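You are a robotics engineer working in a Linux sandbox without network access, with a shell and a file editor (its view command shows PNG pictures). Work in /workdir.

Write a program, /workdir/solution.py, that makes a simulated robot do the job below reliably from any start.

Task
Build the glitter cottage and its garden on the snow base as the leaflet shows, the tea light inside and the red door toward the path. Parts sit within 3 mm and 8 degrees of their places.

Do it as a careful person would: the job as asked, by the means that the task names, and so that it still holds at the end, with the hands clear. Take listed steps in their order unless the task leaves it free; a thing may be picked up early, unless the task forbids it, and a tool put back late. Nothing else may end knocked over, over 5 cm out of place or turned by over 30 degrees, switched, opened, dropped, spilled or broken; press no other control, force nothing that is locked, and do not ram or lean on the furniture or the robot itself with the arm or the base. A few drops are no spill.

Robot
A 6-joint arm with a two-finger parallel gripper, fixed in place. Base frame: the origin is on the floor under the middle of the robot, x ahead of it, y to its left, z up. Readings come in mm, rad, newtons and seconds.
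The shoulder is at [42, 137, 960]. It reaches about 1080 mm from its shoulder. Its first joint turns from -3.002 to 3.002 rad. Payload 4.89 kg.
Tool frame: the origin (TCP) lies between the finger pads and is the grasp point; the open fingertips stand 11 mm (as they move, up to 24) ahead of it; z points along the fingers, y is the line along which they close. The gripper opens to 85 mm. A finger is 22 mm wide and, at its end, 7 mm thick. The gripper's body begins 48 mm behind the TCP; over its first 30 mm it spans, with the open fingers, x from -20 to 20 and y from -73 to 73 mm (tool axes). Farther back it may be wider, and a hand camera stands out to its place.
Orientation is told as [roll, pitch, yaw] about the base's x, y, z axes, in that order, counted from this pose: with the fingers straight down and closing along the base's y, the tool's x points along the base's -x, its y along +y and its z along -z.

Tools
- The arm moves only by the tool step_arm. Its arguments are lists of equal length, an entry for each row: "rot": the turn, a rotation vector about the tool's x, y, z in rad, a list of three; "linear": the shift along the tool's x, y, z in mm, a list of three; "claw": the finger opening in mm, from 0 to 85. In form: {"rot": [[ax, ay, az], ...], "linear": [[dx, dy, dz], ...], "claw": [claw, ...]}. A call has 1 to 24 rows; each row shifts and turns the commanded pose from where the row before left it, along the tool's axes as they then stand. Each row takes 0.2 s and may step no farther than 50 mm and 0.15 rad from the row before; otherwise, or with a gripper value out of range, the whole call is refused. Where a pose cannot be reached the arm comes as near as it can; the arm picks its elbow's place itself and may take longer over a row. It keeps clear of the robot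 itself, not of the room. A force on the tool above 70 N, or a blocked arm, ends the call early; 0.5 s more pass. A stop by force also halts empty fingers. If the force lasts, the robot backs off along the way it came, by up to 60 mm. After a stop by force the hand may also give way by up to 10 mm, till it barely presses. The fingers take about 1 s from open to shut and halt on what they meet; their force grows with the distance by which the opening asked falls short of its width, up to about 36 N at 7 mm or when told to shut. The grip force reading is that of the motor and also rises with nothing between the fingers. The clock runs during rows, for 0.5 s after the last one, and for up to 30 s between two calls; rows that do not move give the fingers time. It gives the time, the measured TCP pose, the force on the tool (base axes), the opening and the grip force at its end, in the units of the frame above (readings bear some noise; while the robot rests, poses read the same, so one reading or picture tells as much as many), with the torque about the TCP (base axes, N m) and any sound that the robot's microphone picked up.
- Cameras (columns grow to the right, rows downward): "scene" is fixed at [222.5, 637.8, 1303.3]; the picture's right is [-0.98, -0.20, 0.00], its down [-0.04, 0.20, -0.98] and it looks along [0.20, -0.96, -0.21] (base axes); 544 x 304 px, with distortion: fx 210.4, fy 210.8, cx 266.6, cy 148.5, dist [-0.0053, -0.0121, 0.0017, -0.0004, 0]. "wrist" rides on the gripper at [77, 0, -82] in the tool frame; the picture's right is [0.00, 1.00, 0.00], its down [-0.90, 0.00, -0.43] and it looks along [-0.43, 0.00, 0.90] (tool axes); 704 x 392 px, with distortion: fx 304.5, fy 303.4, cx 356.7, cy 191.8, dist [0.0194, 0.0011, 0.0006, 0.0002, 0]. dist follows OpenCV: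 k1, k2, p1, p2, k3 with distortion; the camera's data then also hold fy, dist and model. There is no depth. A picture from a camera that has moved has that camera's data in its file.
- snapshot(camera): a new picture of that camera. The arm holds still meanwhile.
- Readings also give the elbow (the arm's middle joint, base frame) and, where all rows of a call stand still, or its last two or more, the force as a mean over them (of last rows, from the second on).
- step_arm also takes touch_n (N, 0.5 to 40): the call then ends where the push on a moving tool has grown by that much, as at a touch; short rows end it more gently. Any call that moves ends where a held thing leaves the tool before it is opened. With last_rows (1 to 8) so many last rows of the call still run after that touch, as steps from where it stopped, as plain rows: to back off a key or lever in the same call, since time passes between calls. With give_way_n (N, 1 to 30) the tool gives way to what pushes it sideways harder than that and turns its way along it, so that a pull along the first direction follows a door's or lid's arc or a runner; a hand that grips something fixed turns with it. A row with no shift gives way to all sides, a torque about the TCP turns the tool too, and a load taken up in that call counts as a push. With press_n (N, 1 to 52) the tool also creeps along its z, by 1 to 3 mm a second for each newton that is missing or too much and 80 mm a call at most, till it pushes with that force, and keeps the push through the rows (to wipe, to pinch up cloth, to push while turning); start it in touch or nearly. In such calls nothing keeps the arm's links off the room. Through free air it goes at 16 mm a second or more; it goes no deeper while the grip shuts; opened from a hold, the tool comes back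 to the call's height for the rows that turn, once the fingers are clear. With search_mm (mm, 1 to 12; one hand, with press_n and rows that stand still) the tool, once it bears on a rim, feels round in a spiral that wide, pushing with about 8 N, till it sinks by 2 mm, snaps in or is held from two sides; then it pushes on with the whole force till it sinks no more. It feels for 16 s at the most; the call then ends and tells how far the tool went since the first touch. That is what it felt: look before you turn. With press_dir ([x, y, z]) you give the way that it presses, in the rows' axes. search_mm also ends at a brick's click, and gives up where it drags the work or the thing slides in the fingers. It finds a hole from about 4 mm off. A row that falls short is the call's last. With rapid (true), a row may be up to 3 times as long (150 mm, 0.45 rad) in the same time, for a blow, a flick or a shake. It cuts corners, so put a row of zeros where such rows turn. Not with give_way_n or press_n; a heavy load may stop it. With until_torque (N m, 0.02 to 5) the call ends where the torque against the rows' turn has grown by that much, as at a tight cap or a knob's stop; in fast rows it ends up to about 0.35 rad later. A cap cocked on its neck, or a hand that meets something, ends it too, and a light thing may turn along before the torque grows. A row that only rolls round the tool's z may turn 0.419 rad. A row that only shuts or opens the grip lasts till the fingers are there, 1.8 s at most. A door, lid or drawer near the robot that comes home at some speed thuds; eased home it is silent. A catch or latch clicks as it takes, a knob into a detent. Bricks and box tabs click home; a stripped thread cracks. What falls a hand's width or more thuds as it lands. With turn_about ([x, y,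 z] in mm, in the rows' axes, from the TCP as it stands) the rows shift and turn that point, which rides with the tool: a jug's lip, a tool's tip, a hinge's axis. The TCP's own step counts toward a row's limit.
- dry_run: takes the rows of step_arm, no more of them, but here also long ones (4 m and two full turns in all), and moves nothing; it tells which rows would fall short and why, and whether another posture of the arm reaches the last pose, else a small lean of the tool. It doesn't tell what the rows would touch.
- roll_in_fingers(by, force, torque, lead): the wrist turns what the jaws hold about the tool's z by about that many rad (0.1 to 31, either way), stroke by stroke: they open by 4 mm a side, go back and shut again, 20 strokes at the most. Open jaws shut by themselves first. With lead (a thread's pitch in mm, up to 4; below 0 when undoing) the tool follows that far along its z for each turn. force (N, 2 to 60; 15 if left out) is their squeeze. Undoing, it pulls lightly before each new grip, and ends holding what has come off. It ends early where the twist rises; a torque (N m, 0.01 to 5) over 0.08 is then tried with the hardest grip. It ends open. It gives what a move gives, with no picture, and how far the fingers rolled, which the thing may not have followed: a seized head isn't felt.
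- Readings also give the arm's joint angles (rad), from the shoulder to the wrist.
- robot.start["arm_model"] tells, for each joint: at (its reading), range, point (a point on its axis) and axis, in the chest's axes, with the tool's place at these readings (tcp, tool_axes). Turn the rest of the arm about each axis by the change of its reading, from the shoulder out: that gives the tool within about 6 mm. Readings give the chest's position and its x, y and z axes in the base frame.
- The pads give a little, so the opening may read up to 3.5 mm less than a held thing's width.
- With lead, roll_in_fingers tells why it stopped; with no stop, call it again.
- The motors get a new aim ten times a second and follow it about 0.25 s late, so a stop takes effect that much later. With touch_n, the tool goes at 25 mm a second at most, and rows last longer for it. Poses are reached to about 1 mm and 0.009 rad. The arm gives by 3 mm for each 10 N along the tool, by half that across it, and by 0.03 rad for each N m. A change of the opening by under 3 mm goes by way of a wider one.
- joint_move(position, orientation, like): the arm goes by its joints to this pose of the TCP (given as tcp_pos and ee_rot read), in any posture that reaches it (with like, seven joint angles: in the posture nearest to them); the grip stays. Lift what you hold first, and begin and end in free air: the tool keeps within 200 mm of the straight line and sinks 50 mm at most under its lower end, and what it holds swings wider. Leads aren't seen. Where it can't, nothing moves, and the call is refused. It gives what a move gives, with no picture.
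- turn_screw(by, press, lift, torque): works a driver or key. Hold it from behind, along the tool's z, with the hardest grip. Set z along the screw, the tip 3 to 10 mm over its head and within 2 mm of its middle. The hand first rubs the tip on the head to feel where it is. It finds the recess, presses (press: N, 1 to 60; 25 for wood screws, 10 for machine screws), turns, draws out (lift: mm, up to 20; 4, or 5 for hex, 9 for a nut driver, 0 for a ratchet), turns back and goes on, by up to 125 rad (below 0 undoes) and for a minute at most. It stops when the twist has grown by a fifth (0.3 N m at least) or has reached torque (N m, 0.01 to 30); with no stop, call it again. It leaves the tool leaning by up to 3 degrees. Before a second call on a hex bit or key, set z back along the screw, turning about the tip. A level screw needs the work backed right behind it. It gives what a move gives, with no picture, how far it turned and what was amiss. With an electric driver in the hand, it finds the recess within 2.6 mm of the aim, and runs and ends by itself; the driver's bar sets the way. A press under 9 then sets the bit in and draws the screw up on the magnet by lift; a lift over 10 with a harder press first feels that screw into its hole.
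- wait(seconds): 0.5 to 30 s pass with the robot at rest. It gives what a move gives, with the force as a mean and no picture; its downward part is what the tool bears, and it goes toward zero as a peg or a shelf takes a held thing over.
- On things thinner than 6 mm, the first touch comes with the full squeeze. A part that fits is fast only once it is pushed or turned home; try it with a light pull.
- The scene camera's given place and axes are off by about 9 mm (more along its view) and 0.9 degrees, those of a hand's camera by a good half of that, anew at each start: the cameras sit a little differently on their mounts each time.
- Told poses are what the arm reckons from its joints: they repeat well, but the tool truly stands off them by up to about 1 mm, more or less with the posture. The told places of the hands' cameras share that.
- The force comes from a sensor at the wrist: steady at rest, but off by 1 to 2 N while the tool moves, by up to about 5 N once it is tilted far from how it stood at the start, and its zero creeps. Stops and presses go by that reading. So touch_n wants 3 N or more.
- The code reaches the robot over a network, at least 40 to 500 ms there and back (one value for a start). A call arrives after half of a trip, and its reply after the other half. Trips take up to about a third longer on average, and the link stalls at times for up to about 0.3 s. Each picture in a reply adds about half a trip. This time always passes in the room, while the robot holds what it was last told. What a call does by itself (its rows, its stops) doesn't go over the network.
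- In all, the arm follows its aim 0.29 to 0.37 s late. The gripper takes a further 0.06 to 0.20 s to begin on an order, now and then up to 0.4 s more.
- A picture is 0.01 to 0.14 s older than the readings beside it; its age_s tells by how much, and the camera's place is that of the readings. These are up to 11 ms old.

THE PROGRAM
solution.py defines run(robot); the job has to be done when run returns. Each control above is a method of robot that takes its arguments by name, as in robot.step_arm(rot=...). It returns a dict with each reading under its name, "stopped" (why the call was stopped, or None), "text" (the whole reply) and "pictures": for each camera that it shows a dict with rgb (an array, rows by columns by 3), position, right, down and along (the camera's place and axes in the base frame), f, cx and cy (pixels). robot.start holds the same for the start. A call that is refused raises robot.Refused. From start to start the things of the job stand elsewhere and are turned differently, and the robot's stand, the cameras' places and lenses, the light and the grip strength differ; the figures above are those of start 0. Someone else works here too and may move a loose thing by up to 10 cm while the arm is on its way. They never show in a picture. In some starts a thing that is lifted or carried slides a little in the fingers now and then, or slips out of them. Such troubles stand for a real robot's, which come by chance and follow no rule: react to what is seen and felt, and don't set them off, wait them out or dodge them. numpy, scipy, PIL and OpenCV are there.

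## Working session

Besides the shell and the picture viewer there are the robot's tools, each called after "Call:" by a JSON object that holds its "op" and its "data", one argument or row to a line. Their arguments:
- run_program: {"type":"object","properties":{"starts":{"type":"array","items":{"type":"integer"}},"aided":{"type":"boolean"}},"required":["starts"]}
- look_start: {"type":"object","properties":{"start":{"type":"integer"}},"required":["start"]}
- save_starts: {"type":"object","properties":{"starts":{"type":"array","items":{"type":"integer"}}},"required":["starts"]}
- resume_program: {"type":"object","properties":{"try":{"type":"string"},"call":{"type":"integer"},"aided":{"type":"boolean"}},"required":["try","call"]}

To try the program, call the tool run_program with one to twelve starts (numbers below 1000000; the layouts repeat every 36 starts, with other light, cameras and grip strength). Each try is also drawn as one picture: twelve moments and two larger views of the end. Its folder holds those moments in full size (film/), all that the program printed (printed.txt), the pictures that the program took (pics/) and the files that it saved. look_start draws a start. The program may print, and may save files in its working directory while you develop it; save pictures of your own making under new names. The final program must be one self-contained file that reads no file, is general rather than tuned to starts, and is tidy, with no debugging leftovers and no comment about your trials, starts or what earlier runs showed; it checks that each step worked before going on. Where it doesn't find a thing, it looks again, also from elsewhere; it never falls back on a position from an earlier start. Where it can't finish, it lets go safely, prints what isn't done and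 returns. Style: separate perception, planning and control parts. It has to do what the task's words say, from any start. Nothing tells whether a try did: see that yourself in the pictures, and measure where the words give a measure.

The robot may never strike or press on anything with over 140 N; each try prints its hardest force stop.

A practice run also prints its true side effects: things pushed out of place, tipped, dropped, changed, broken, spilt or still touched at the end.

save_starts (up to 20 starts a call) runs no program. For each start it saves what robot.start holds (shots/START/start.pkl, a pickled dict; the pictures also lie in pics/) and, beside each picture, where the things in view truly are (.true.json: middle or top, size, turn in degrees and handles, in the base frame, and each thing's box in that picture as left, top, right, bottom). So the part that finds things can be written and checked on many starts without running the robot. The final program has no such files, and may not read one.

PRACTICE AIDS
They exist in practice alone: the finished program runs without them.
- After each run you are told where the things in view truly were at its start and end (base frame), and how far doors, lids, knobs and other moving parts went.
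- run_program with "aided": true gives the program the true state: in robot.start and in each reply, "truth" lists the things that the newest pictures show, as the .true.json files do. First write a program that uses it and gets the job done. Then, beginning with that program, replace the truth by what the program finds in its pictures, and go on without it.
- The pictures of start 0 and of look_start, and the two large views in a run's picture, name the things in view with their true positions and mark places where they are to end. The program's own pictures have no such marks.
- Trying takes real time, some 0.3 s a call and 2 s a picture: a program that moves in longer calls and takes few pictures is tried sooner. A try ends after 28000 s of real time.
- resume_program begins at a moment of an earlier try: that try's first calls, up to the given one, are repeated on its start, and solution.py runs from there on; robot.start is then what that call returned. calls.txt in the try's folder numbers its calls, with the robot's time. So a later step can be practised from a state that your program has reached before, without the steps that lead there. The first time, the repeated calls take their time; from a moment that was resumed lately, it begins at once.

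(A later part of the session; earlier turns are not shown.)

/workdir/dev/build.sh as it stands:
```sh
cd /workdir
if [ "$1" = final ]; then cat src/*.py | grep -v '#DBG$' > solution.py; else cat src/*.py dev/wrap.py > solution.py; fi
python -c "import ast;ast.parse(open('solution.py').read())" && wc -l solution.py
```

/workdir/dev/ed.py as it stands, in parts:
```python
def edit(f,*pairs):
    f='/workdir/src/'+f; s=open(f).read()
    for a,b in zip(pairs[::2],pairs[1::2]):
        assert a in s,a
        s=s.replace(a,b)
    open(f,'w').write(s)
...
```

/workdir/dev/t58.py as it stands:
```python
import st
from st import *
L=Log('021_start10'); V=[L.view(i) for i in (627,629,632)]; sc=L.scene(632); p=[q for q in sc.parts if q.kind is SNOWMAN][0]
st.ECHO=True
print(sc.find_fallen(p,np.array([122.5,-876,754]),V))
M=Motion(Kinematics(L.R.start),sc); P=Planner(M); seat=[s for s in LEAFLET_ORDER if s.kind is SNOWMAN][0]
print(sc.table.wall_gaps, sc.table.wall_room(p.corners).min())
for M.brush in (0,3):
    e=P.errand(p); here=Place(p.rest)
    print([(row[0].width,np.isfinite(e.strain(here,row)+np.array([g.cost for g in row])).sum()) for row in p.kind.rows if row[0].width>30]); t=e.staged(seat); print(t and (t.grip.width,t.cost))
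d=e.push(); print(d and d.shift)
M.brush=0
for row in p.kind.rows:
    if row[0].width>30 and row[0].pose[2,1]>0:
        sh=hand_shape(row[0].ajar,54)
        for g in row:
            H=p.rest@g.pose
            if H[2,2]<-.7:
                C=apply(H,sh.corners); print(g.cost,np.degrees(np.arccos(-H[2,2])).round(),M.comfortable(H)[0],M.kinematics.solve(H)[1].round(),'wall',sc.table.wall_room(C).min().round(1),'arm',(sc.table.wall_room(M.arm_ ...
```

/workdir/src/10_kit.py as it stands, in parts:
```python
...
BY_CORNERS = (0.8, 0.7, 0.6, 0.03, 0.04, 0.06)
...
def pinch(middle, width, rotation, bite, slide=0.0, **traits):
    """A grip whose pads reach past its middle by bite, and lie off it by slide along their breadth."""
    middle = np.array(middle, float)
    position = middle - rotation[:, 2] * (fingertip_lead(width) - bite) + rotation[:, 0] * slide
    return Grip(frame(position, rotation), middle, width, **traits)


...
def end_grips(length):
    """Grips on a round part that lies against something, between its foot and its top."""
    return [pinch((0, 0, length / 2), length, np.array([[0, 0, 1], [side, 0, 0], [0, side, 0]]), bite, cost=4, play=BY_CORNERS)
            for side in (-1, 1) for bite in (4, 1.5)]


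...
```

```bash
cd /workdir && cat src/78_hands.py src/80_job.py
```

```text
class Handling:
    """Picks parts up, puts them down, and slides the base and the rack; each checked by sight and by feel."""

    # Where to aim, beside the place that the pictures give, when a part has met the rim of its seat.
    # Along a slot, aims count away from the end that has touched.
    SLOT_AIMS = ((0, 0), (0.3, 0), (0.9, 0), (0.3, 0.4), (0.3, -0.4), (1.5, 0), (-0.6, 0), (2.1, 0), (0.6, 0.8), (0.6, -0.8))
    ROOF_AIMS = tuple((0, along) for along in (0, 0, 0.8, -0.8, 1.6, -1.6))
    GROOVE_AIMS = tuple((0, across) for across in (0, 0.6, -0.6, 1.2, -1.2, 1.8, -1.8, 2.4, -2.4))
    HOLE_AIMS = ((0, 0), (0, 0)) + tuple(0.6 * heading(angle)[:2] for angle in turns(6)[[0, 3, 1, 4, 2, 5]])
    HOVER = 4.5

    def __init__(self, cell):
        self.cell, self.arm, self.scene = cell, cell.arm, cell.scene
        self.wary = False

    def confirm_surroundings(self, view):
        """Something unexpected in view is worth a new survey, but not twice in a row."""
        self.wary = not self.wary and self.scene.changed(view)
        if self.wary:
            raise Surprise("something on the table has moved")

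    def confirm_held(self, view, clean):
        cell = self.cell
        if cell.grasp.measure(view, self.scene.things(cell.held), clean) < 0.25 and not cell.grasp.jammed:
            cell.grasp.jammed = True
            raise Trouble(f"the {cell.held.name} does not sit in the hand as it should")
        cell.expect()

    def reach_down(self, hand, grip, rise):
        """From above a pose of the hand, lines the open fingers up and goes down to it by feel."""
        arm, way = self.arm, way_up(hand)
        middle, closing = apply(inverse(grip.pose), grip.middle), unit(hand[:2, 1])
        self.cell.expect(arm.correct(shifted(hand, way * rise)))
        rise = (arm.pose - hand)[2, 3] / way[2]
        arm.settle(middle, apply(hand, middle) + way * rise,
                   np.array([np.array([-closing[1], closing[0]]) / 0.8, closing / 0.4]))
        tips = [apply(hand, fingers_shape(round(opening)).corners) for opening in (arm.claw, grip.width)]
        gap, shut_gap = ((corners[:, 2] - self.scene.floor(corners)).min() / way[2] for corners in tips)
        if not -1 < shut_gap < 3.5:
            return self.cell.expect(arm.shift(-way * rise, 8, touch_n=6))
        self.cell.expect(arm.shift(-way * (rise - 3), 8, touch_n=6))
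        arm.shift(-way * (3 + gap + 3), 0.6, touch_n=3)
        touched = arm.touched
        note("  floor", gap, (arm.pose - hand)[2, 3], touched, arm.force)  #DBG
        self.cell.expect(arm.shift(way * (gap if touched else gap + 3), 3, rest=2))

    def close_on(self, grip):
        """Shuts the fingers: hard on faces, and on a plate's edges only as hard as it takes to hold it."""
        self.arm.grip(grip.width - (3.5 if grip.edgewise else 9))
        if grip.edgewise and self.arm.reply["finger_force"] < 8:
            self.arm.grip(self.arm.claw - 3.1)

    def withdraw(self, rise):
        """Goes up and clear, as far as the arm gets."""
        self.arm.aim = self.arm.pose
        self.arm.shift(way_up(self.arm.pose) * rise, 8)

    def pick(self, part, grip):
        cell, arm, holder = self.cell, self.arm, part.holder
        lift = max(22, part.seat.depth + 8 if part.seat else 0)
        rise = overhead(part.solid, part.rest, grip)
        arm.claw = grip.ajar
        cell.travel(shifted(part.rest @ grip.pose, rise * way_up(part.rest @ grip.pose)))
        views = [cell.look()]
        for thing in filter(None, (holder, part)):
            cell.confirm(thing, views)
        self.confirm_surroundings(views[0])
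        if part.groove is not None:
            arm.claw = max(grip.ajar, 2 * abs(apply(inverse(part.rest), part.corners)[:, 1]).max() + 8)
        try:
            self.reach_down(part.rest @ grip.pose, grip, rise)
            views.append(cell.look())
            cell.confirm(part, views, 2)
            self.close_on(grip)
            note("  gripped", arm.opening, arm.reply["finger_force"], arm.force, off(part.rest @ grip.pose, arm.pose))  #DBG
            if not arm.holding or abs(arm.opening - grip.width) > 4:
                raise Trouble(f"the fingers did not close on the {part.name}")
        except Trouble:
            part.failed_grips.append(grip)
            arm.grip(max(grip.ajar, arm.opening))
            self.withdraw(rise)
            raise
        cell.grasp, part.holder, part.seat = Grasp(part, grip, arm.pose), None, None
        cell.grasp.measure(cell.look(), self.scene.things(part), clean=True, lifted=False)
        cell.expect(arm.shift(UP * lift, 5))
        view = cell.look()
        seen = cell.grasp.measure(view, self.scene.things(part), clean=True) > 0.25
        if not (seen and cell.grasp.firm) or holder and not self.scene.refit(holder, [view], 3):
            arm.shift(UP * -lift, 2, touch_n=5)
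            self.let_go(grip.ajar, rise + lift)
            self.scene.lose(part)
            raise Surprise(f"the {part.name} did not come up as it should")
        part.failed_grips.clear()

    def let_go(self, opening, rise):
        self.cell.grasp = None
        self.arm.grip(opening)
        self.withdraw(rise)

    def set_down(self):
        """Lowers the held part right where it is till it bears on something, and lets go."""
        self.lower(self.arm.pose[2, 3] - self.scene.table.height, 4)
        self.let_go(self.cell.grasp.grip.ajar, 80)

    def put(self, place, goal):
        """Takes the held part to a goal, which is given in the frame of the place's holder if it has one."""
        cell, arm, grasp, part, holder = self.cell, self.arm, self.cell.grasp, self.cell.held, place.holder

        def target():
            return holder.pose @ goal if holder else goal

        cell.travel(raised(target(), place.depth + 30) @ inverse(grasp.pose))
        view = cell.look()
        if holder:
            cell.confirm(holder, [view])
        self.confirm_held(view, clean=True)
        self.confirm_surroundings(view)
        opening = max(grasp.grip.ajar - 4, min(grasp.grip.width + 8, WIDE_OPEN))
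        hand = target() @ inverse(grasp.pose)
        if place.seat and not grasp.firm or not cell.motion.passable([hand], cell.motion.bodies(opening), self.scene.things(part), 0):
            raise Trouble(f"the {part.name} has slid too far in the fingers")
        try:
            if holder:
                self.insert(place, target)
            else:
                cell.expect(arm.correct(raised(hand, 22), 10))
                self.lower(40, 3)
        except Trouble:
            self.withdraw(place.depth + 30)
            raise
        part.pose, part.holder, part.seat = (place.after.pose if place.after else target()), holder, place.seat
        self.let_go(opening, max(place.depth + 30, overhead(part.solid, target(), grasp.grip)))
        view = cell.look()
        if holder:
            cell.confirm(holder, [view], 3)
        cell.confirm(part, [view], 4 if holder else 8)
        note("  seated", off(target(), part.pose))  #DBG

    def lower(self, distance, force):
        """Lowers the held part by this distance, or till it bears on something; tells whether it does."""
        self.cell.expect(self.arm.shift(UP * -distance, 1.2, touch_n=force, rest=3), touch_is_fine=True)
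        return self.arm.touched

    def line_up(self, place, target, aim):
        """Brings the held part just over its guides, by the pictures of both."""
        cell, arm, grasp, kind = self.cell, self.arm, self.cell.grasp, self.cell.held.kind
        for reach in (2, 1.5):
            view = cell.look()
            cell.confirm(place.holder, [view], reach)
            self.confirm_held(view, clean=False)
            axes = (place.holder.pose @ place.seat.pose if place.seat else place.holder.pose)[:2, :2].T
            hand = raised(target(), place.depth + self.HOVER) @ inverse(grasp.pose)
            distance, angle = gap_between(hand, arm.pose)
            if angle > 0.012 or distance > 2.5:
                cell.expect(arm.correct(hand, 10))
            heights = apply(target(), kind.solid.corners)[:, 2]
            foot = kind.solid.corners[heights < heights.min() + 0.5].mean(0)
            tolerance = (1, 0.2) if not place.seat else (0.3, 0.1) if kind.flat else (0.5, 0.5) if kind is ROOF else (0.18, 0.18)
            if not arm.settle(apply(grasp.pose, foot), apply(target(), foot) + np.r_[aim @ axes, 0],
                              axes / np.array(tolerance)[:, None]):
                break
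        cell.expect()

    def insert(self, place, target):
        """Lowers the held part into its guides; where it meets their rim, it lifts and aims again."""
        cell, arm, grasp, kind = self.cell, self.arm, self.cell.grasp, self.cell.held.kind

        def height():
            return (arm.pose @ grasp.pose - target())[2, 3]

        def hover(beside=0 * UP):
            return shifted(target(), beside + UP * (place.depth + self.HOVER)) @ inverse(grasp.pose)

        if not place.seat:
            cell.expect(arm.correct(raised(hover(5.5 * place.holder.pose[:3, 1]), 22), 10))
            if self.lower(22 + self.HOVER + 5, 2.5):
                note("  rail", height() - place.depth)  #DBG
                grasp.shift_by(arm.pose[2, :3] * (place.depth - height() - 0.5))
            cell.expect(arm.shift(UP * (place.depth + self.HOVER - height()), 2))
        cell.expect(arm.correct(hover(), 5, touch_n=5), touch_is_fine=True)
        aims = (self.GROOVE_AIMS if not place.seat else self.SLOT_AIMS if kind.flat
                else self.ROOF_AIMS if kind is ROOF else self.HOLE_AIMS)
        touched_end = 0
        for aim in np.array(() if arm.touched else aims):
            self.line_up(place, target, aim * [-touched_end or 1, 1])
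            cell.expect(arm.follow([], rest=2))
            free_force, free_torque = arm.force, arm.torque
            self.lower(height() - place.depth + 2.5, 12 if place.seat else 3)
            force = arm.force - free_force
            note("  entry", aim, height(), force, touched_end)  #DBG
            if force[2] < 2.5:
                self.lower(height() + 2, 6 if place.seat else 3)
                note("  down", height(), arm.force - free_force)  #DBG
                if height() < np.clip(place.depth - 3, 2.5, 7):
                    return
            elif kind.flat and place.seat and not touched_end:
                torque = arm.torque - free_torque + np.cross((arm.pose - target())[:3, 3], force)
                touched_end = np.sign(np.cross(UP, torque) @ (place.holder.pose @ place.seat.pose)[:3, 0])
            note("  JAM")  #DBG
            cell.expect(arm.shift(UP * (max(place.depth - height(), 0) + self.HOVER + 0.5), 2))
        grasp.jammed = True
        raise Trouble(f"the {cell.held.name} does not go into its place")

    def transfer(self, transfer):
        place = transfer.place
        goal = inverse(place.holder.pose) @ transfer.goal if place.holder else transfer.goal
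        if not self.cell.grasp:
            self.pick(transfer.part, transfer.grip)
        self.put(place, goal)

    def push(self, push):
        """Pushes a part along; where it ends is left to the next survey."""
        cell, arm, part = self.cell, self.arm, push.part
        arm.claw = 0.0
        cell.travel(raised(part.pose @ push.grip.pose, 50))
        cell.confirm(part, [cell.look()])
        try:
            self.reach_down(part.pose @ push.grip.pose, push.grip, 50)
            start = arm.pose
            arm.shift(push.shift + 5 * unit(push.shift), 5, touch_n=5)
            note("  pushed", arm.touched, (arm.pose - start)[:3, 3], arm.force)  #DBG
            part.pose = shifted(part.pose, (arm.pose - start)[:3, 3])
            arm.shift(-3 * unit(push.shift))
        finally:
            self.scene.lose(part)
            self.withdraw(50)

    def slide(self, slide):
        cell, arm, thing, grip = self.cell, self.arm, slide.thing, slide.grip
        arm.claw = grip.ajar
        cell.travel(raised(thing.pose @ grip.pose, 50))
        view = cell.look()
        cell.confirm(thing, [view])
        self.confirm_surroundings(view)
        try:
            self.reach_down(thing.pose @ grip.pose, grip, 50)
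            self.close_on(grip)
            note("  slide grip", arm.opening, arm.reply["finger_force"], arm.force)  #DBG
            hold = inverse(thing.pose) @ arm.aim
            cell.expect(arm.follow([pose @ hold for pose in line_of_poses(thing.pose, slide.goal, 4, 0.025)], touch_n=15))
            note("  slid", arm.opening, arm.reply["finger_force"], arm.force)  #DBG
            self.scene.move(thing, slide.goal)
        finally:
            self.let_go(grip.ajar, 50)
        cell.confirm(thing, [cell.look()], 8)


# =============================================================================
# The job
# =============================================================================

class Job:
    """Fills the seats in the leaflet's order; after any trouble it looks at everything again and plans anew."""

    PATIENCE = 30   # what may be spent on one seat: a move costs 1, a trouble 1 more, and an impasse 5 more

    def __init__(self, robot):
        self.cell = Cell(robot)
        self.scene = self.cell.scene
        self.planner = Planner(self.cell.motion)
        self.handling = Handling(self.cell)
        self.homes = {}
        self.calibrated = self.surveyed = self.inspected = False

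    @property
    def open_seats(self):
        return [seat for seat in LEAFLET_ORDER if not self.scene.is_filled(seat)]

    def home(self, thing):
        return self.homes.get(thing, thing.pose)

    def transfer(self, transfer):
        note("  plan", transfer.part.name, transfer.cost, np.degrees(np.arccos(min(1, -transfer.grip.pose[2, 2]))), transfer.grip.width,  #DBG
             "seat" if transfer.place.seat else transfer.goal[:3, 3])  #DBG
        self.handling.transfer(transfer)

    def clear_away(self, part, away_from):
        transfer = next(self.planner.errand(part).asides([away_from]), None)
        if not transfer:
            raise Impasse(f"the {part.name} is in the way of the {away_from.name}")
        self.transfer(transfer)

    def slide(self, slide):
        """Slides the base or the rack, or else first takes away one of the parts in its way."""
        self.homes.setdefault(slide.thing, slide.thing.pose)
        if slide.blockers:
            return self.clear_away(slide.blockers[0], slide.thing.at(slide.goal))
        note("  plan slide", slide.thing.name, off(slide.thing.pose, slide.goal))  #DBG
        self.handling.slide(slide)

    def rack_return(self):
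        """The slide that puts the rack back, if it was moved and is no longer needed nearer."""
        rack, home = self.scene.rack, self.home(self.scene.rack)
        distance, angle = gap_between(rack.pose, home)
        orderly = all(part.pose is not None and part.standing for part in self.scene.parts if part.kind.flat)
        if (distance > 8 or angle > 0.06) and orderly and self.planner.plates_in_reach(home, 8):
            return self.planner.slide_to(rack, home)
        return None

    def put_down(self, seat=None):
        """Takes the held part to the seat if it is gripped well enough for that, else to any safe place."""
        part, grasp = self.cell.held, self.cell.grasp
        errand = self.planner.errand(part)
        ready = seat and part.kind is seat.kind and grasp.grip.precise and grasp.firm and not (grasp.jammed or part.faceless)
        transfer = ready and errand.held(grasp.actual, seat) or errand.held(grasp.actual)
        if not transfer:
            raise Impasse(f"there is no place to put the {part.name} down")
        self.transfer(transfer)

    def fill(self, seat):
        """Makes one move toward filling a seat. What has fallen, or lies on the base, comes first."""
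        scene, planner = self.scene, self.planner
        loose = [part for part in scene.parts if part.pose is not None and not part.home]
        strays = [part for part in loose if scene.on_base(part)]
        parts = [part for part in loose if part.kind is seat.kind]
        if strays and strays[0] not in parts:
            return self.clear_away(strays[0], scene.base)
        parts = strays[:1] or [part for part in parts if not part.standing] or parts
        if not parts:
            raise Impasse(f"the {seat.kind.name} is not in sight")
        slide = self.rack_return() if scene.riders(scene.base) or strays else planner.base_slide(self.home(scene.base))
        if slide:
            return self.slide(slide)
        for part in parts:
            if part.faceless and part.standing:
                self.cell.find_nose(part)
        transfer = planner.direct(parts, seat)
        slide = not transfer and seat.kind.flat and parts[0].standing and planner.rack_slide(self.home(scene.rack))
        if slide:
            return self.slide(slide)
        transfer = transfer or planner.staged(parts, seat) or next(filter(None, (planner.unblocking(part, seat) for part in parts)), None)
        if transfer:
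            return self.transfer(transfer)
        slide = not strays and planner.base_slide(self.home(scene.base))
        if not slide:
            raise Impasse(f"the arm finds no way to bring the {seat.kind.name} to its place")
        self.slide(slide)

    def dislodge(self, seat):
        """Carries or else pushes the fallen part that holds up the work to somewhere else, to plan anew from there."""
        errands = [self.planner.errand(part) for part in self.scene.parts if part.pose is not None
                   and not (part.holder or part.standing) and (part.kind is seat.kind or self.scene.on_base(part))]
        if transfer := next((transfer for errand in errands for transfer in errand.asides([])), None):
            return self.transfer(transfer)
        push = next(filter(None, (errand.push() for errand in errands)), None)
        if not push:
            raise Impasse(f"the arm finds no way to bring the {seat.kind.name} to its place")
        note("  plan push", push.part.name, push.shift)  #DBG
        self.surveyed = False
        self.handling.push(push)

    def with_least_brush(self, move, seat):
        """Makes a move that leaves the hand full room; only where there is none, one that passes ever closer."""
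        motion = self.cell.motion
        try:
            for motion.brush in (0.0, 3.0, 6.0):
                with contextlib.suppress(Impasse):
                    return move(seat)
            motion.brush = 9.0
            return move(seat)
        finally:
            motion.brush = 0.0

    def advance(self):
        """Does the next thing that there is to do."""
        seat = next(iter(self.open_seats), None)
        if not self.calibrated:
            self.cell.calibrate(self.cell.find_table())
            self.calibrated = True
        elif not self.surveyed:
            self.cell.survey()
            self.surveyed = True
        elif self.cell.grasp:
            self.with_least_brush(self.put_down, seat)
        elif seat:
            try:
                self.with_least_brush(self.fill, seat)
            except Impasse:
                self.with_least_brush(self.dislodge, seat)
        elif slide := self.rack_return():
            self.slide(slide)
        else:
            self.inspected = self.surveyed = self.cell.inspect()

    def build(self):
        """Works till the build has passed its inspection, or patience with one seat runs out. Gives the last trouble."""
        spent, reason = np.zeros(len(LEAFLET_ORDER) + 1), "too many moves"
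        while not self.inspected:
            left = len(self.open_seats)
            if spent[left] >= self.PATIENCE:
                return reason
            if not spent[left]: note("==", self.open_seats[0].kind.name if left else "end", self.cell.arm.reply["clock"])  #DBG
            try:
                spent[left] += 1 if self.surveyed else 0.1
                self.advance()
            except (Trouble, ValueError) as trouble:
                note("TROUBLE", trouble, _tb.format_exc() if isinstance(trouble, ValueError) else "")  #DBG
                spent[left] += 5 if isinstance(trouble, Impasse) else 1
                self.surveyed &= bool(self.cell.grasp) and not isinstance(trouble, Surprise)
                reason = str(trouble)
        return None

    def finish(self):
        """Sets down what is still held, and takes the hand away."""
        for step in (self.put_down, self.handling.set_down, self.cell.stand_clear):
            if self.calibrated and (self.cell.grasp or step == self.cell.stand_clear):
                with contextlib.suppress(Trouble):
                    step()

    def run(self):
        reason = self.build()
        self.finish()
        if reason:
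            print(f"Stopped: {reason}.")
        for seat in self.open_seats:
            print(f"Not done: the {seat.kind.name} is not in its place.")
        rack = self.scene.rack
        if rack in self.homes and rack.pose is not None and gap_between(rack.pose, self.homes[rack])[0] > 30:
            print("Not done: the rack is not back where it stood.")


def run(robot):
    Job(robot).run()
```

```bash
cd /workdir/dev && export OMP_NUM_THREADS=1 && cat > e.py <<'EOF'
from ed import *
edit('10_kit', '''    return [pinch((0, 0, length / 2), length, np.array([[0, 0, 1], [side, 0, 0], [0, side, 0]]), bite, cost=4, play=BY_CORNERS)
            for side in (-1, 1) for bite in (4, 1.5)]
''', '''    return [pinch((0, 0, length / 2), length, np.array([[0, 0, 1], [side, 0, 0], [0, side, 0]]), 3, slide,
                  cost=4, play=BY_CORNERS) for side in (-1, 1) for slide in (-7, 7)]
''')
EOF
cat ed.py | head -30; python e.py; cd ..; sh dev/build.sh; cd dev; sed -i 's/row\[0\].pose\[2,1\]>0/True/; s/H\[2,2\]<-.7/-.9<H[2,2]<-.6/' t58.py; timeout 300 python t58.py 2>&1 | tail -40
```

```text
def edit(f,*pairs):
    f='/workdir/src/'+f; s=open(f).read()
    for a,b in zip(pairs[::2],pairs[1::2]):
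        assert a in s,a
        s=s.replace(a,b)
    open(f,'w').write(s)
def between(f,a,b,new):
    f='/workdir/src/'+f; s=open(f).read(); i=s.index(a); j=s.index(b,i) if b else len(s)
    open(f,'w').write(s[:i]+new+s[j:])
3070 solution.py
   hunted [ 123.32 -889.56  760.85] 93.75 0.76 143.92 0.31
  fallen snowman [ 123.32 -889.56  760.85] 93.75 1.00
True
[-4.  8.] 0.19496947609138715
[(54, np.int64(0)), (54, np.int64(0)), (54, np.int64(0)), (54, np.int64(0))]
None
[(54, np.int64(0)), (54, np.int64(0)), (54, np.int64(0)), (54, np.int64(0))]
None
None
4 50.0 True [85.] wall -3.9 arm 98.0 floor 0.8
4 40.0 True [81.] wall -13.9 arm 75.0 floor 1.7
4 30.0 True [70.] wall -35.9 arm 46.0 floor 2.8
4 30.0 False [-55.] wall -146.0 arm -177.0 floor 2.8
4 40.0 False [-80.] wall -159.6 arm -216.0 floor 1.7
4 50.0 False [-107.] wall -167.9 arm -249.0 floor -8.8
4 50.0 True [86.] wall -2.1 arm 100.0 floor 2.4
4 40.0 True [81.] wall -12.3 arm 76.0 floor 3.6
4 30.0 True [71.] wall -34.7 arm 47.0 floor 5.0
4 30.0 False [-56.] wall -147.3 arm -178.0 floor 5.0
4 40.0 False [-82.] wall -161.2 arm -217.0 floor 3.6
4 50.0 False [-108.] wall -169.8 arm -251.0 floor -7.2
4 50.0 True [85.] wall -3.9 arm 98.0 floor -8.8
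4 40.0 True [81.] wall -4.7 arm 75.0 floor 1.7
4 30.0 True [70.] wall -6.0 arm 46.0 floor 2.8
4 30.0 False [-55.] wall -111.6 arm -177.0 floor 2.8
4 40.0 False [-80.] wall -123.6 arm -216.0 floor 1.7
4 50.0 False [-107.] wall -136.0 arm -249.0 floor 0.8
4 50.0 True [86.] wall -2.1 arm 100.0 floor -7.2
4 40.0 True [81.] wall -3.2 arm 76.0 floor 3.6
4 30.0 True [71.] wall -4.9 arm 47.0 floor 5.0
4 30.0 False [-56.] wall -112.9 arm -178.0 floor 5.0
4 40.0 False [-82.] wall -125.2 arm -217.0 floor 3.6
4 50.0 False [-108.] wall -137.9 arm -251.0 floor 2.4Traceback (most recent call last):
  File "/workdir/dev/e.py", line 2, in <module>
    edit('10_kit', '''    return [pinch((0, 0, length / 2), length, np.array([[0, 0, 1], [side, 0, 0], [0, side, 0]]), bite, cost=4, play=BY_CORNERS)
    ~~~~^^^^^^^^^^^^^^^^^^^^^^^^^^^^^^^^^^^^^^^^^^^^^^^^^^^^^^^^^^^^^^^^^^^^^^^^^^^^^^^^^^^^^^^^^^^^^^^^^^^^^^^^^^^^^^^^^^^^^^^^^^^^^^^^^^^^^^^^^^^^^
                for side in (-1, 1) for bite in (4, 1.5)]
                ^^^^^^^^^^^^^^^^^^^^^^^^^^^^^^^^^^^^^^^^^
    ''', '''    return [pinch((0, 0, length / 2), length, np.array([[0, 0, 1], [side, 0, 0], [0, side, 0]]), 3, slide,
    ^^^^^^^^^^^^^^^^^^^^^^^^^^^^^^^^^^^^^^^^^^^^^^^^^^^^^^^^^^^^^^^^^^^^^^^^^^^^^^^^^^^^^^^^^^^^^^^^^^^^^^^^^^^^^^^^^^
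                      cost=4, play=BY_CORNERS) for side in (-1, 1) for slide in (-7, 7)]
                      ^^^^^^^^^^^^^^^^^^^^^^^^^^^^^^^^^^^^^^^^^^^^^^^^^^^^^^^^^^^^^^^^^^
    ''')
    ^^^^
  File "/workdir/dev/ed.py", line 2, in edit
    f='/workdir/src/'+f; s=open(f).read()
                           ~~~~^^^
FileNotFoundError: [Errno 2] No such file or directory: '/workdir/src/10_kit'
```

```bash
cd /workdir/dev && export OMP_NUM_THREADS=1 && sed -i "s/'10_kit'/'10_kit.py'/" e.py && python e.py; cd ..; sh dev/build.sh; cd dev;  timeout 300 python t58.py 2>&1 | grep -v False | tail -30
```

```text
3070 solution.py
   hunted [ 123.32 -889.56  760.85] 93.75 0.76 143.92 0.31
  fallen snowman [ 123.32 -889.56  760.85] 93.75 1.00
True
[-4.  8.] 0.19496947609138715
[(54, np.int64(0)), (54, np.int64(0)), (54, np.int64(0)), (54, np.int64(0))]
None
[(54, np.int64(0)), (54, np.int64(0)), (54, np.int64(0)), (54, np.int64(0))]
None
None
4 50.0 True [87.] wall 1.3 arm 103.0 floor -3.9
4 40.0 True [83.] wall -8.0 arm 79.0 floor -2.0
4 30.0 True [73.] wall -29.5 arm 51.0 floor 0.2
4 50.0 True [84.] wall -7.6 arm 95.0 floor 6.8
4 40.0 True [79.] wall -18.5 arm 71.0 floor 6.9
4 30.0 True [68.] wall -41.4 arm 42.0 floor 7.2
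4 50.0 True [84.] wall -7.6 arm 95.0 floor -2.8
4 40.0 True [79.] wall -9.4 arm 71.0 floor 6.9
4 30.0 True [68.] wall -11.5 arm 42.0 floor 7.2
4 50.0 True [87.] wall 1.3 arm 103.0 floor -13.5
4 40.0 True [83.] wall 1.2 arm 79.0 floor -2.0
4 30.0 True [73.] wall 0.4 arm 51.0 floor 0.2
```

```bash
cd /workdir && cat src/30_table.py src/40_scene.py
```

```text
# =============================================================================
# Perception: the table
# =============================================================================

USUAL_TABLE_HEIGHT = 750.0


def green_ground(views, height):
    """Points (x, y) of the largest patch at this height that some picture shows in the table's hue."""
    step = 4.0
    grid = np.stack(np.meshgrid(np.arange(-300, 1500, step), np.arange(-1300, 1300, step), [height]), -1)[:, :, 0]
    patch = np.zeros(grid.shape[:2], bool)
    for view in views:
        pixels = view.project(grid)
        patch |= (view.read(view.green.astype(np.uint8), pixels, cv2.INTER_NEAREST) > 0) & view.within(pixels)
    patch = ndimage.binary_opening(patch, np.ones((7, 7)))
    groups, count = ndimage.label(ndimage.binary_dilation(patch, iterations=12))
    if not count:
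        return np.zeros((0, 2))
    return grid[patch & (groups == 1 + np.bincount(groups[patch])[1:].argmax())][:, :2]


@dataclass
class Table:
    """The table top: x of its frame points away from the robot, y to the left."""
    pose: np.ndarray
    half: np.ndarray
    walled_side: float = -1.0
    wall_gaps: np.ndarray = field(default_factory=lambda: np.full(2, -4.0))

    @classmethod
    def around(cls, points, height):
        centre, sides, degrees = cv2.minAreaRect(points.astype(np.float32))
        away = np.arctan2(centre[1], centre[0])
        yaw = away + wrap(np.radians(degrees) - away, np.pi / 2)
        swapped = abs(wrap(yaw - np.radians(degrees), np.pi)) > 1
        return cls(upright(*centre, height, yaw), np.array(sides[::-1] if swapped else sides) / 2 + 2)

    @property
    def height(self):
        return self.pose[2, 3]

    @property
    def yaw(self):
        return yaw_of(self.pose)

    def point(self, depth, side, rise=0.0):
        """A point by its shares (-1 to 1) of the table's half depth and half width."""
        return apply(self.pose, [depth * self.half[0], side * self.half[1], rise])

    def margin(self, points):
        """How far points lie inside the table's edges."""
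        return (self.half - abs(apply(inverse(self.pose), points)[..., :2])).min(-1)

    def overhang(self, points):
        """How far points lie beyond the table's back and beyond its end at the wall."""
        return apply(inverse(self.pose), points)[..., :2] * [1, self.walled_side] - self.half

    def wall_room(self, points):
        return (self.wall_gaps - self.overhang(points)).min(-1)

    def learn_walls(self, rack, things):
        """The rack stands at the open end, and the walls are no nearer than the things show."""
        self.walled_side = -np.sign(apply(inverse(self.pose), rack.centre)[1])
        farthest = self.overhang(np.vstack([thing.corners for thing in things])).max(0)
        self.wall_gaps = np.clip(farthest + 2, self.wall_gaps, 8)


# =============================================================================
# Perception: what is where
# =============================================================================

# How far a thing may be off its known pose: along and around the axes of a pivot.
ROUND_ON_TABLE = (4, 4, 0.4, 0.002, 0.002, 0.001)
FLAT_ON_TABLE = (4, 4, 0.4, 0.002, 0.002, 0.05)
IN_GROOVE = (4, 1.2, 0.4, 0.03, 0.003, 0.015)
IN_SEAT = (0.5, 0.5, 3, 0.03, 0.03, 0.01)
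ON_GABLES = (2, 2, 2, 0.03, 0.03, 0.04)
FALLEN = (4, 4, 0.1, 0.003, 0.003, 0.05)


@dataclass(eq=False)
class Part(Thing):
    """A part of the kit. It is loose, stands in the rack or the base (its holder), or is held."""
    kind: Kind = None
    holder: Thing = None
    seat: Seat = None
    nose_seen: bool = False
    failed_grips: list = field(default_factory=list)

    @property
    def standing(self):
        """Whether it is the right way up, and in a groove or slot if it needs one."""
        return lean_of(self.pose) < 0.2 and (self.holder is not None or not self.kind.flat)

    def forget(self):
        self.pose, self.holder, self.seat, self.nose_seen = None, None, None, False

    @property
    def home(self):
        """Whether it sits all the way down in a seat."""
        if not self.seat:
            return False
        offset = apply(inverse(self.holder.pose @ self.seat.pose), self.centre) - self.solid.centre
        return norm(offset[:2]) < 2.8 and offset[2] < (4.2 if self.kind.round else 2.8)

    @property
    def faceless(self):
        """Whether it has a front that has not been seen yet."""
        return self.kind is SNOWMAN and not self.nose_seen

    @property
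    def groove(self):
        """The frame of the floor of the rack's groove under it; None if it is not in the rack."""
        if self.holder is None or self.seat:
            return None
        x, y, _ = apply(inverse(self.holder.pose), self.centre)
        return self.holder.pose @ frame((x, min(GROOVES, key=lambda groove: abs(groove - y)), RACK_FLOOR))

    @property
    def rest(self):
        """The pose at which it is gripped: a plate that leans in a groove comes square between the pads."""
        groove = self.groove
        if groove is None:
            return self.pose
        local = inverse(groove) @ self.pose
        local = frame(rotation=swing(local[:3, 1], [0, np.sign(local[1, 1]), 0])) @ local
        return groove @ shifted(local, [0, -local[1, 3], 0])

    @property
    def play(self):
        """How far it may be off its pose, and the pivot for that."""
        if self.seat:
            return ON_GABLES if self.kind is ROOF else IN_SEAT, self.pose
        if self.holder is not None:
            return IN_GROOVE, self.groove
        if self.standing:
            return ROUND_ON_TABLE if self.kind.round else FLAT_ON_TABLE, self.pose
        return FALLEN, frame(self.centre)


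class Grasp:
    """A part in the hand, and how it sits there by the pictures taken since it last slid."""

    SLIDING = (4, 0.6, 4, 0.01, 0.15, 0.01)

    def __init__(self, part, grip, hand):
        self.part, self.grip = part, grip
        self.pivot = frame(apply(inverse(grip.pose), grip.middle))
        self.first = self.anchor = self.offset_of(inverse(hand) @ part.rest) * [1, 0, 1, 0, 1, 0]
        self.readings = []
        self.jammed = False

    def pose_at(self, offset):
        return self.pivot @ nudge(offset) @ inverse(self.grip.pose @ self.pivot)

    def offset_of(self, pose):
        return as_six(inverse(self.pivot) @ pose @ self.grip.pose @ self.pivot)

    @property
    def offset(self):
        return np.median(self.readings, axis=0) if self.readings else self.anchor

    @property
    def pose(self):
        """The part's pose in the tool frame."""
        return self.pose_at(self.offset)

    @property
    def actual(self):
        """The grip as it is, rather than as it was meant."""
        return replace(self.grip, pose=inverse(self.pose), middle=apply(inverse(self.pose), self.pivot[:3, 3]))

    @property
    def firm(self):
        """Whether the part has slid too little to need a new grip."""
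        slide = self.anchor - self.first
        return norm(slide[:3]) < (1 if self.part.kind.bristly else 7.5) and abs(slide[4]) < 0.15

    def shift_by(self, shift):
        """Notes that the part sits elsewhere by this shift, in the tool frame."""
        self.anchor, self.readings = self.offset + np.r_[shift, 0, 0, 0], []

    def fitted(self, view, others, offset, spread, reach):
        result = fit(self.part.at(view.hand @ self.pose_at(offset)), [view], others, spread, reach, view.hand @ self.pivot)
        return result.support, self.offset_of(inverse(view.hand) @ result.pose)

    def slide_seen(self, view, others):
        """The offset to which the view shows the part to have slid, or None."""
        if self.part.kind.flat and not self.grip.edgewise:
            pivot = self.actual.middle * [1, 0, 1]
            slide, gain = slide_of_plate(view, self.part.at(view.hand @ self.pose), pivot)
            note("  rim", slide[::2], gain)  #DBG
            return self.offset_of(self.pose @ frame(pivot) @ nudge(slide) @ frame(-pivot)) if gain > 3.5 else None
        kept = self.fitted(view, others, self.offset, np.array(self.grip.play) / 2, 1)[0]
        down = -view.hand[2, :3] * [1, 0, 1]
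        starts = [self.offset + np.r_[drop * down, 0, tilt, 0] for drop in (0, 7, 14, 21) for tilt in (0, 0.25, -0.25)]
        spread = np.maximum(self.SLIDING, self.grip.play)
        support, slid = max((self.fitted(view, others, start, spread, 6) for start in starts[:1 if kept > 0.5 else None]),
                            key=lambda result: result[0])
        moved = norm(apply(self.pose_at(slid), self.part.solid.corners) - apply(self.pose, self.part.solid.corners)).max()
        note("  kept", kept, "slid", support, moved)  #DBG
        least_move, least_support = (6, 0.55) if self.part.kind.bristly else (1.5, 0.45)
        return slid if moved > least_move and support > max(kept + 0.12, least_support) else None

    def measure(self, view, others, clean, lifted=True):
        """Takes in a view, which counts for the pose only if it is clean or shows a slide. Gives the support."""
        slid = self.slide_seen(view, others) if lifted else None
        if slid is not None:
            note("  SLID", (slid - self.first) * [1, 1, 1, 1e3, 1e3, 1e3])  #DBG
            self.anchor, self.readings = slid, []
        support, offset = self.fitted(view, others, self.anchor, self.grip.play, 2)
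        note("  held", offset * [1, 1, 1, 1e3, 1e3, 1e3], support)  #DBG
        if clean or not self.readings:
            self.readings.append(offset)
        return support


class Scene:
    """The table and all that is on it, as last seen."""

    def __init__(self):
        self.table = None
        self.base = Thing("snow base", base_shape())
        self.rack = Thing("rack", rack_shape())
        self.leaflet = Thing("leaflet", leaflet_shape())
        self.parts = [Part(seat.kind.name, seat.kind.solid, kind=seat.kind) for seat in LEAFLET_ORDER]
        self.doubted = {}       # for the kinds of part that have been missed: where

    def things(self, *but):
        return [thing for thing in [self.base, self.rack, self.leaflet] + self.parts
                if thing.pose is not None and thing not in but]

    def doubt(self, part):
        self.doubted[part.kind] = part.centre
        part.holder = part.seat = None

    def lose(self, part):
        self.doubt(part)
        part.forget()

    def in_doubt(self, part):
        """Whether a part is missing, or lies loose near where one of its kind was missed."""
        return part.pose is None or not part.holder and norm((part.centre - self.doubted.get(part.kind, np.inf))[:2]) < 150

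    def riders(self, holder):
        return [part for part in self.parts if part.holder is holder]

    def is_filled(self, seat):
        return any(part.seat is seat and part.home for part in self.parts)

    def on_base(self, part):
        return (abs(apply(inverse(self.base.pose) @ part.pose, part.solid.probes)[:, :2]) < self.base.solid.high[:2] - 4).all(1).any()

    def move(self, thing, pose):
        """Notes a thing's new pose; what stands on it goes along."""
        for part in self.riders(thing):
            part.pose = pose @ inverse(thing.pose) @ part.pose
        thing.pose = pose

    def assembly(self, thing, pose):
        """A thing and its riders as they would stand with the thing at this pose."""
        return [thing.at(pose)] + [part.at(pose @ inverse(thing.pose) @ part.pose) for part in self.riders(thing)]

    def fit_at(self, thing, pose, views, spread, reach, pivot=None):
        """Fits a thing from a guessed pose, with its riders along."""
        others = self.things(thing, *self.riders(thing)) + self.assembly(thing, pose)[1:]
        return fit(thing.at(pose), views, others, spread, reach, pivot)

    def refit(self, thing, views, reach=6.0):
        """Brings a thing's pose up to date if the views show it near there, and tells whether they do."""
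        if isinstance(thing, Part):
            (spread, pivot), least = thing.play, 0.3 if thing.seat or thing.kind.bristly else 0.45
        else:
            spread, pivot, least = (2, 2, 0.5, 0.002, 0.002, 0.02), None, 0.6 if thing is self.base else 0.45
        result = self.fit_at(thing, thing.pose, views, spread, reach, pivot)
        note("  refit", thing.name, off(thing.pose, result.pose), result.support, result.amount)  #DBG
        if result.support > least:
            self.move(thing, result.pose)
        return result.support > least

    def align(self, pose, views):
        """If the views show the base near this pose, notes that and shifts each by the little that it is off."""
        fits = [self.fit_at(self.base, pose, [view], (2, 2, 0.5, 0.002, 0.002, 0.004), 5) for view in views]
        note("base", [round(float(f.support), 2) for f in fits], pose[:3, 3])  #DBG
        if np.average([result.support for result in fits], weights=[result.amount + 1 for result in fits]) < 0.68:
            return False
        self.move(self.base, pose)
        for view, result in zip(views, fits):
            if result.support > 0.6:
                view.hand = pose @ inverse(result.pose) @ view.hand
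        return True

    def find_base(self, search, rise=0.5):
        base, views = self.base, search.views
        for guess in itertools.islice(search.candidates(self.assembly(base, frame(UP * BASE_HEIGHT)), turns(72), 300), 2):
            fits = [self.fit_at(base, guess @ upright(0, 0, BASE_HEIGHT, yaw), views, (10, 10, rise, 0.002, 0.002, 0.1), 10)
                    for yaw in turns(2)]
            if self.align(max(fits, key=lambda result: result.support).pose, views):
                return True
        return False

    def base_in(self, view):
        """Where one view shows the bare base, even if the camera's told place is well off."""
        guesses = Search([view], self.table).candidates([self.base.at(frame(UP * BASE_HEIGHT))], [yaw_of(self.base.pose)], 300)
        poses = [self.base.pose] + [raised(guess, BASE_HEIGHT) for guess in itertools.islice(guesses, 1)]
        fits = [fit(self.base.at(pose), [view], [], (10, 10, 10, 0.02, 0.02, 0.05), 14) for pose in poses]
        return max(fits, key=lambda result: result.support).pose

    def find_leaflet(self, search):
        yaws = self.table.yaw + np.linspace(-0.6, 0.6, 25)
        for guess in itertools.islice(search.candidates([self.leaflet.at(np.eye(4))], yaws), 1):
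            fits = [self.fit_at(self.leaflet, guess @ frame((0, slip, 0)), search.views, (8, 8, 1, 0.002, 0.004, 0.05), 12)
                    for slip in range(-36, 37, 12)]
            self.leaflet.pose = max(fits, key=lambda result: result.support).pose
            note("leaflet", self.leaflet.pose[:3, 3], agreement(self.leaflet, search.views, self.things()))  #DBG
            return agreement(self.leaflet, search.views, self.things())[0] > 0.2
        return False

    def find_rack(self, search):
        """The rack's rails look alike, so of its likely places the one counts that also explains its plates."""
        rack, views = self.rack, search.views
        yaws = turns(36, np.pi) + self.table.yaw - np.pi
        guess = next(search.candidates([rack.at(np.eye(4))], yaws), None)
        if guess is None:
            return False
        plates = [part for part in self.parts if part.kind.flat and part.pose is None]
        starts = [guess @ frame((0, slip, 0)) for slip in range(-24, 25, 8)] + [rack.pose] * (rack.pose is not None)
        fits = [fit(rack.at(start), views[:3], self.things(rack), FLAT_ON_TABLE, 6) for start in starts]
        tried, best = [], (0.5, rack.pose, None)
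        for result in sorted(fits, key=lambda result: -result.support):
            if len(tried) < 3 and all(gap_between(result.pose, pose)[0] > 3 for pose in tried):
                tried.append(result.pose)
                rack.pose = result.pose
                merit = self.find_plates(views)
                result = fit(rack, views[:3], self.things(), FLAT_ON_TABLE, 2)
                note("rack", result.pose[:2, 3], result.support, merit)  #DBG
                if result.support + merit > best[0]:
                    best = result.support + merit, result.pose, [part.pose for part in plates]
                for part in plates:
                    part.pose = part.holder = None
        rack.pose = best[1]
        for part, pose in zip(plates, best[2] or ()):
            part.pose, part.holder = pose, None if pose is None else rack
        return best[2] is not None

    def find_plates(self, views):
        """Tells which plate stands in which groove of the rack; gives the sum of their supports."""
        total = 0.0
        for groove in GROOVES:
            place = self.rack.pose @ frame((0, groove, RACK_FLOOR))
            missing = {part.kind: part for part in self.parts if part.kind.flat and part.pose is None}
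            guesses = [(part, place @ upright(0, 0, 0, yaw))
                       for part in missing.values() for yaw in turns(2 // part.kind.alike)]
            merits = [np.prod(agreement(part.at(pose), views, self.things()))
                      + 4 * np.prod(agreement(part.at(pose), views, self.things(), ["red", "pane"]))
                      for part, pose in guesses]
            if guesses and max(merits) > 0:
                part, pose = guesses[np.argmax(merits)]
                result = self.fit_at(part, pose, views, IN_GROOVE, 5)
                if result.support > 0.45:
                    part.pose, part.holder = result.pose, self.rack
                    total += result.support
        return total

    def find_loose(self, part, search):
        best, floor = None, 0.75
        for guess in itertools.islice(search.candidates([part.at(np.eye(4))], [0] if part.kind.round else turns(24, np.pi)), 4):
            result = self.fit_at(part, guess, search.views, ROUND_ON_TABLE if part.kind.round else FLAT_ON_TABLE, 5)
            match, area = agreement(part.at(result.pose), search.views, self.things())
            merit = result.support + min(match, 0.3)
            note("  loose", part.name, result.pose[:2, 3], result.support, match, area)  #DBG
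            if merit > floor and match > 0.05 and area > 100:
                best, floor = result.pose, merit
            if floor > 1.05:
                break
        part.pose = best

    def verify(self, part, views, close=False):
        """Forgets a part unless the views show it where it was, or show too little to tell. Close views also measure it."""
        result = fit(part, views, self.things(), part.play[0], 2.5, part.play[1])
        match, shift = agreement(part, views, self.things())[0], norm(part.at(result.pose).centre - part.centre)
        note("  shows", part.name, result.support, result.amount, match, off(part.pose, result.pose))  #DBG
        if result.amount > 40 and (result.support + min(match, 0.3) < 0.6 or shift > 6):
            self.lose(part)
        elif close and result.amount > 100:
            part.pose = result.pose

    def find_all(self, views, held=None):
        """Finds the large things and the standing parts afresh. Tells whether the large things were all there."""
        for part in self.parts:
            if part is not held and part.pose is not None and not part.seat and (part.standing or part.kind in self.doubted):
                part.forget()
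        if not self.find_base(Search(views, self.table)):
            return False
        for part in self.parts[::-1]:
            if part is not held and part.pose is not None and not part.seat:
                self.verify(part, views)
        search = Search(views, self.table)
        search.explain(self.things(self.rack, self.leaflet, held))
        for thing, find in ((self.leaflet, self.find_leaflet), (self.rack, self.find_rack)):
            if not find(search):
                return False
            search.explain([thing] + self.riders(thing))
        for kind in (ROOF, TEA_LIGHT, SNOWMAN, CREAM_TREE, GREEN_TREE, LANTERN):
            for part in self.parts:
                if part.kind is kind and part.pose is None:
                    self.find_loose(part, search)
                    search.explain([part] if part.pose is not None else [])
        self.table.learn_walls(self.rack, [thing for thing in self.things(self.leaflet, held) if lean_of(thing.pose) < 0.2])
        return True

    def free_seats(self, kind):
        return [seat for seat in LEAFLET_ORDER if seat.kind is kind and all(part.seat is not seat for part in self.parts)]

    def seats_near(self, kind, point):
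        """The poses of the free seats near a point."""
        poses = [self.base.pose @ seat.pose for seat in self.free_seats(kind)]
        return [pose for pose in poses if norm((pose[:3, 3] - point)[:2]) < 110]

    def likely_places(self, part, views):
        """Points at which a missing part may lie: by the views, and by where it was missed."""
        missed = self.doubted.get(part.kind)
        seeds = list(itertools.islice(self.hunt(part, views).seeds(missed), 3))
        if missed is not None and self.table.margin(missed) > 0:
            below = np.r_[missed[:2], self.floor(missed[None])[0] + 15]
            seeds[1:1] = [below] + [apply(pose, part.solid.centre) for pose in self.seats_near(part.kind, missed)]
        return [seed for index, seed in enumerate(seeds) if all(norm((seed - other)[:2]) > 40 for other in seeds[:index])]

    def find_fallen(self, part, target, views):
        """Looks for a part, any way up, in close views of a point. Tells whether it is there."""
        hunt = self.hunt(part, views)
        seeds = [target] + [seed for seed in itertools.islice(hunt.seeds(target), 1) if 15 < norm(seed - target) < 130]
        pose, rating = max((hunt.best(seed, self.seats_near(part.kind, seed)) for seed in seeds), key=lambda rated: rated[1])
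        note("  fallen", part.name, part.at(pose).centre, np.degrees(lean_of(pose)), rating)  #DBG
        if rating > 0.6:
            part.pose = pose
            self.find_support(part)
            self.table.learn_walls(self.rack, [part])
        return rating > 0.6

    def find_support(self, part):
        """Works out whether a part has come to rest in a seat, in a groove or on the level, and poses it so."""
        kind, centre = part.kind, part.centre
        for seat, yaw in itertools.product(self.free_seats(kind), turns(kind.alike)):
            seated = part.at(spun(self.base.pose @ seat.pose, yaw))
            if norm((seated.centre - centre)[:2]) < 5 and gap_between(seated.pose, part.pose)[1] < 0.15 and not part.faceless:
                part.holder, part.seat = self.base, seat
                return
        rotation, local = part.pose[:3, :3], apply(inverse(self.rack.pose), part.corners)
        foot = local[local[:, 2].argmin()]
        if (kind.flat and abs(rotation[:, 1] @ self.rack.pose[:3, 1]) > 0.99 and foot[2] < RACK_FLOOR + 4
                and abs(foot[0]) < 75 and min(abs(foot[1] - groove) for groove in GROOVES) < 4):
            part.holder = self.rack
            return
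        axis = rotation[:, 1 if kind.flat else 2]
        if abs(axis[2]) > np.cos(0.05 if kind.flat else 0.12):
            rotation = swing(axis * np.sign(axis[2]), UP) @ rotation
        elif kind.round:
            rotation = rotation @ turn(UP * wrap(np.arctan2(rotation[2, 1], rotation[2, 0]), 2 * np.pi / kind.sides))
        part.pose = frame(centre - rotation @ kind.solid.centre, rotation)
        probes = apply(part.pose, kind.solid.probes)
        clearance = (probes[:, 2] - self.floor(probes)).min()
        if abs(clearance) < 3:
            part.pose = raised(part.pose, -clearance)

    def floor(self, points):
        """The height of the table, the base or the rack's floor under points."""
        heights = np.full(points.shape[:-1], self.table.height)
        for thing, top in ((self.base, 0), (self.rack, RACK_FLOOR)):
            inside = (abs(apply(inverse(thing.pose), points)[..., :2]) < thing.solid.high[:2] - 2).all(-1)
            heights[inside] = thing.pose[2, 3] + top
        return heights

    def hunt(self, part, views):
        return Hunt(part, views, self.things(part), self.table, self.floor)

    def changed(self, view):
        """Whether, near the hand, the view shows something on the bare table, or bare table in a thing's stead."""
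        prospect = Prospect(view, self.things(), self.table)
        points, bare = prospect.points, prospect.colours == "table"
        covered = ~bare & (prospect.colours != "shade")
        green = likeness(prospect.coarse(view.tones), "table")
        odd = np.where(bare, (ndimage.distance_transform_edt(bare) * prospect.cell > 10) & (green < 0.1),
                       (ndimage.distance_transform_edt(covered) * prospect.cell > 7) & (green > 0.6))
        odd &= (norm((points - view.hand[:3, 3])[..., :2]) < 140) & (self.table.margin(points) > 25) & ~prospect.unknown
        odd = ndimage.binary_opening(odd & (prospect.coarse(view.fingers(12)) == 0), np.ones((2, 2)))
        note("  odd", (prospect.cell[odd] ** 2).sum())  #DBG
        return (prospect.cell[odd] ** 2).sum() > 150

    def find_nose(self, snowman, views):
        """Turns the snowman's pose to where the pictures show its nose; tells how sure that is."""
        yaws = turns(120)
        nose = np.array([(0, -reach, 37) for reach in (11.5, 12.5, 13.5, 14.5)])
        points = np.vstack([apply(snowman.pose @ upright(0, 0, 0, yaw), nose) for yaw in yaws])
        score = np.zeros(len(points))
        for view in views:
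            pixels, clear = in_sight(view, points)
            distance = norm(points - view.eye)
            depth, _, colour = cast(self.things(), view.eye, unit(points - view.eye))
            clear &= (depth > distance) | (colour == "carrot")
            tones = view.read(view.tones, pixels[None])[0]
            score += clear * (likeness(tones, "carrot") - 0.1) * (view.focal[0] / distance) ** 2
        score = ndimage.gaussian_filter1d(score.reshape(len(yaws), -1).mean(1), 1.5, mode="wrap")
        snowman.pose = snowman.pose @ upright(0, 0, 0, yaws[score.argmax()])
        note("nose", np.degrees(yaw_of(snowman.pose)), score.max())  #DBG
        return score.max()
```

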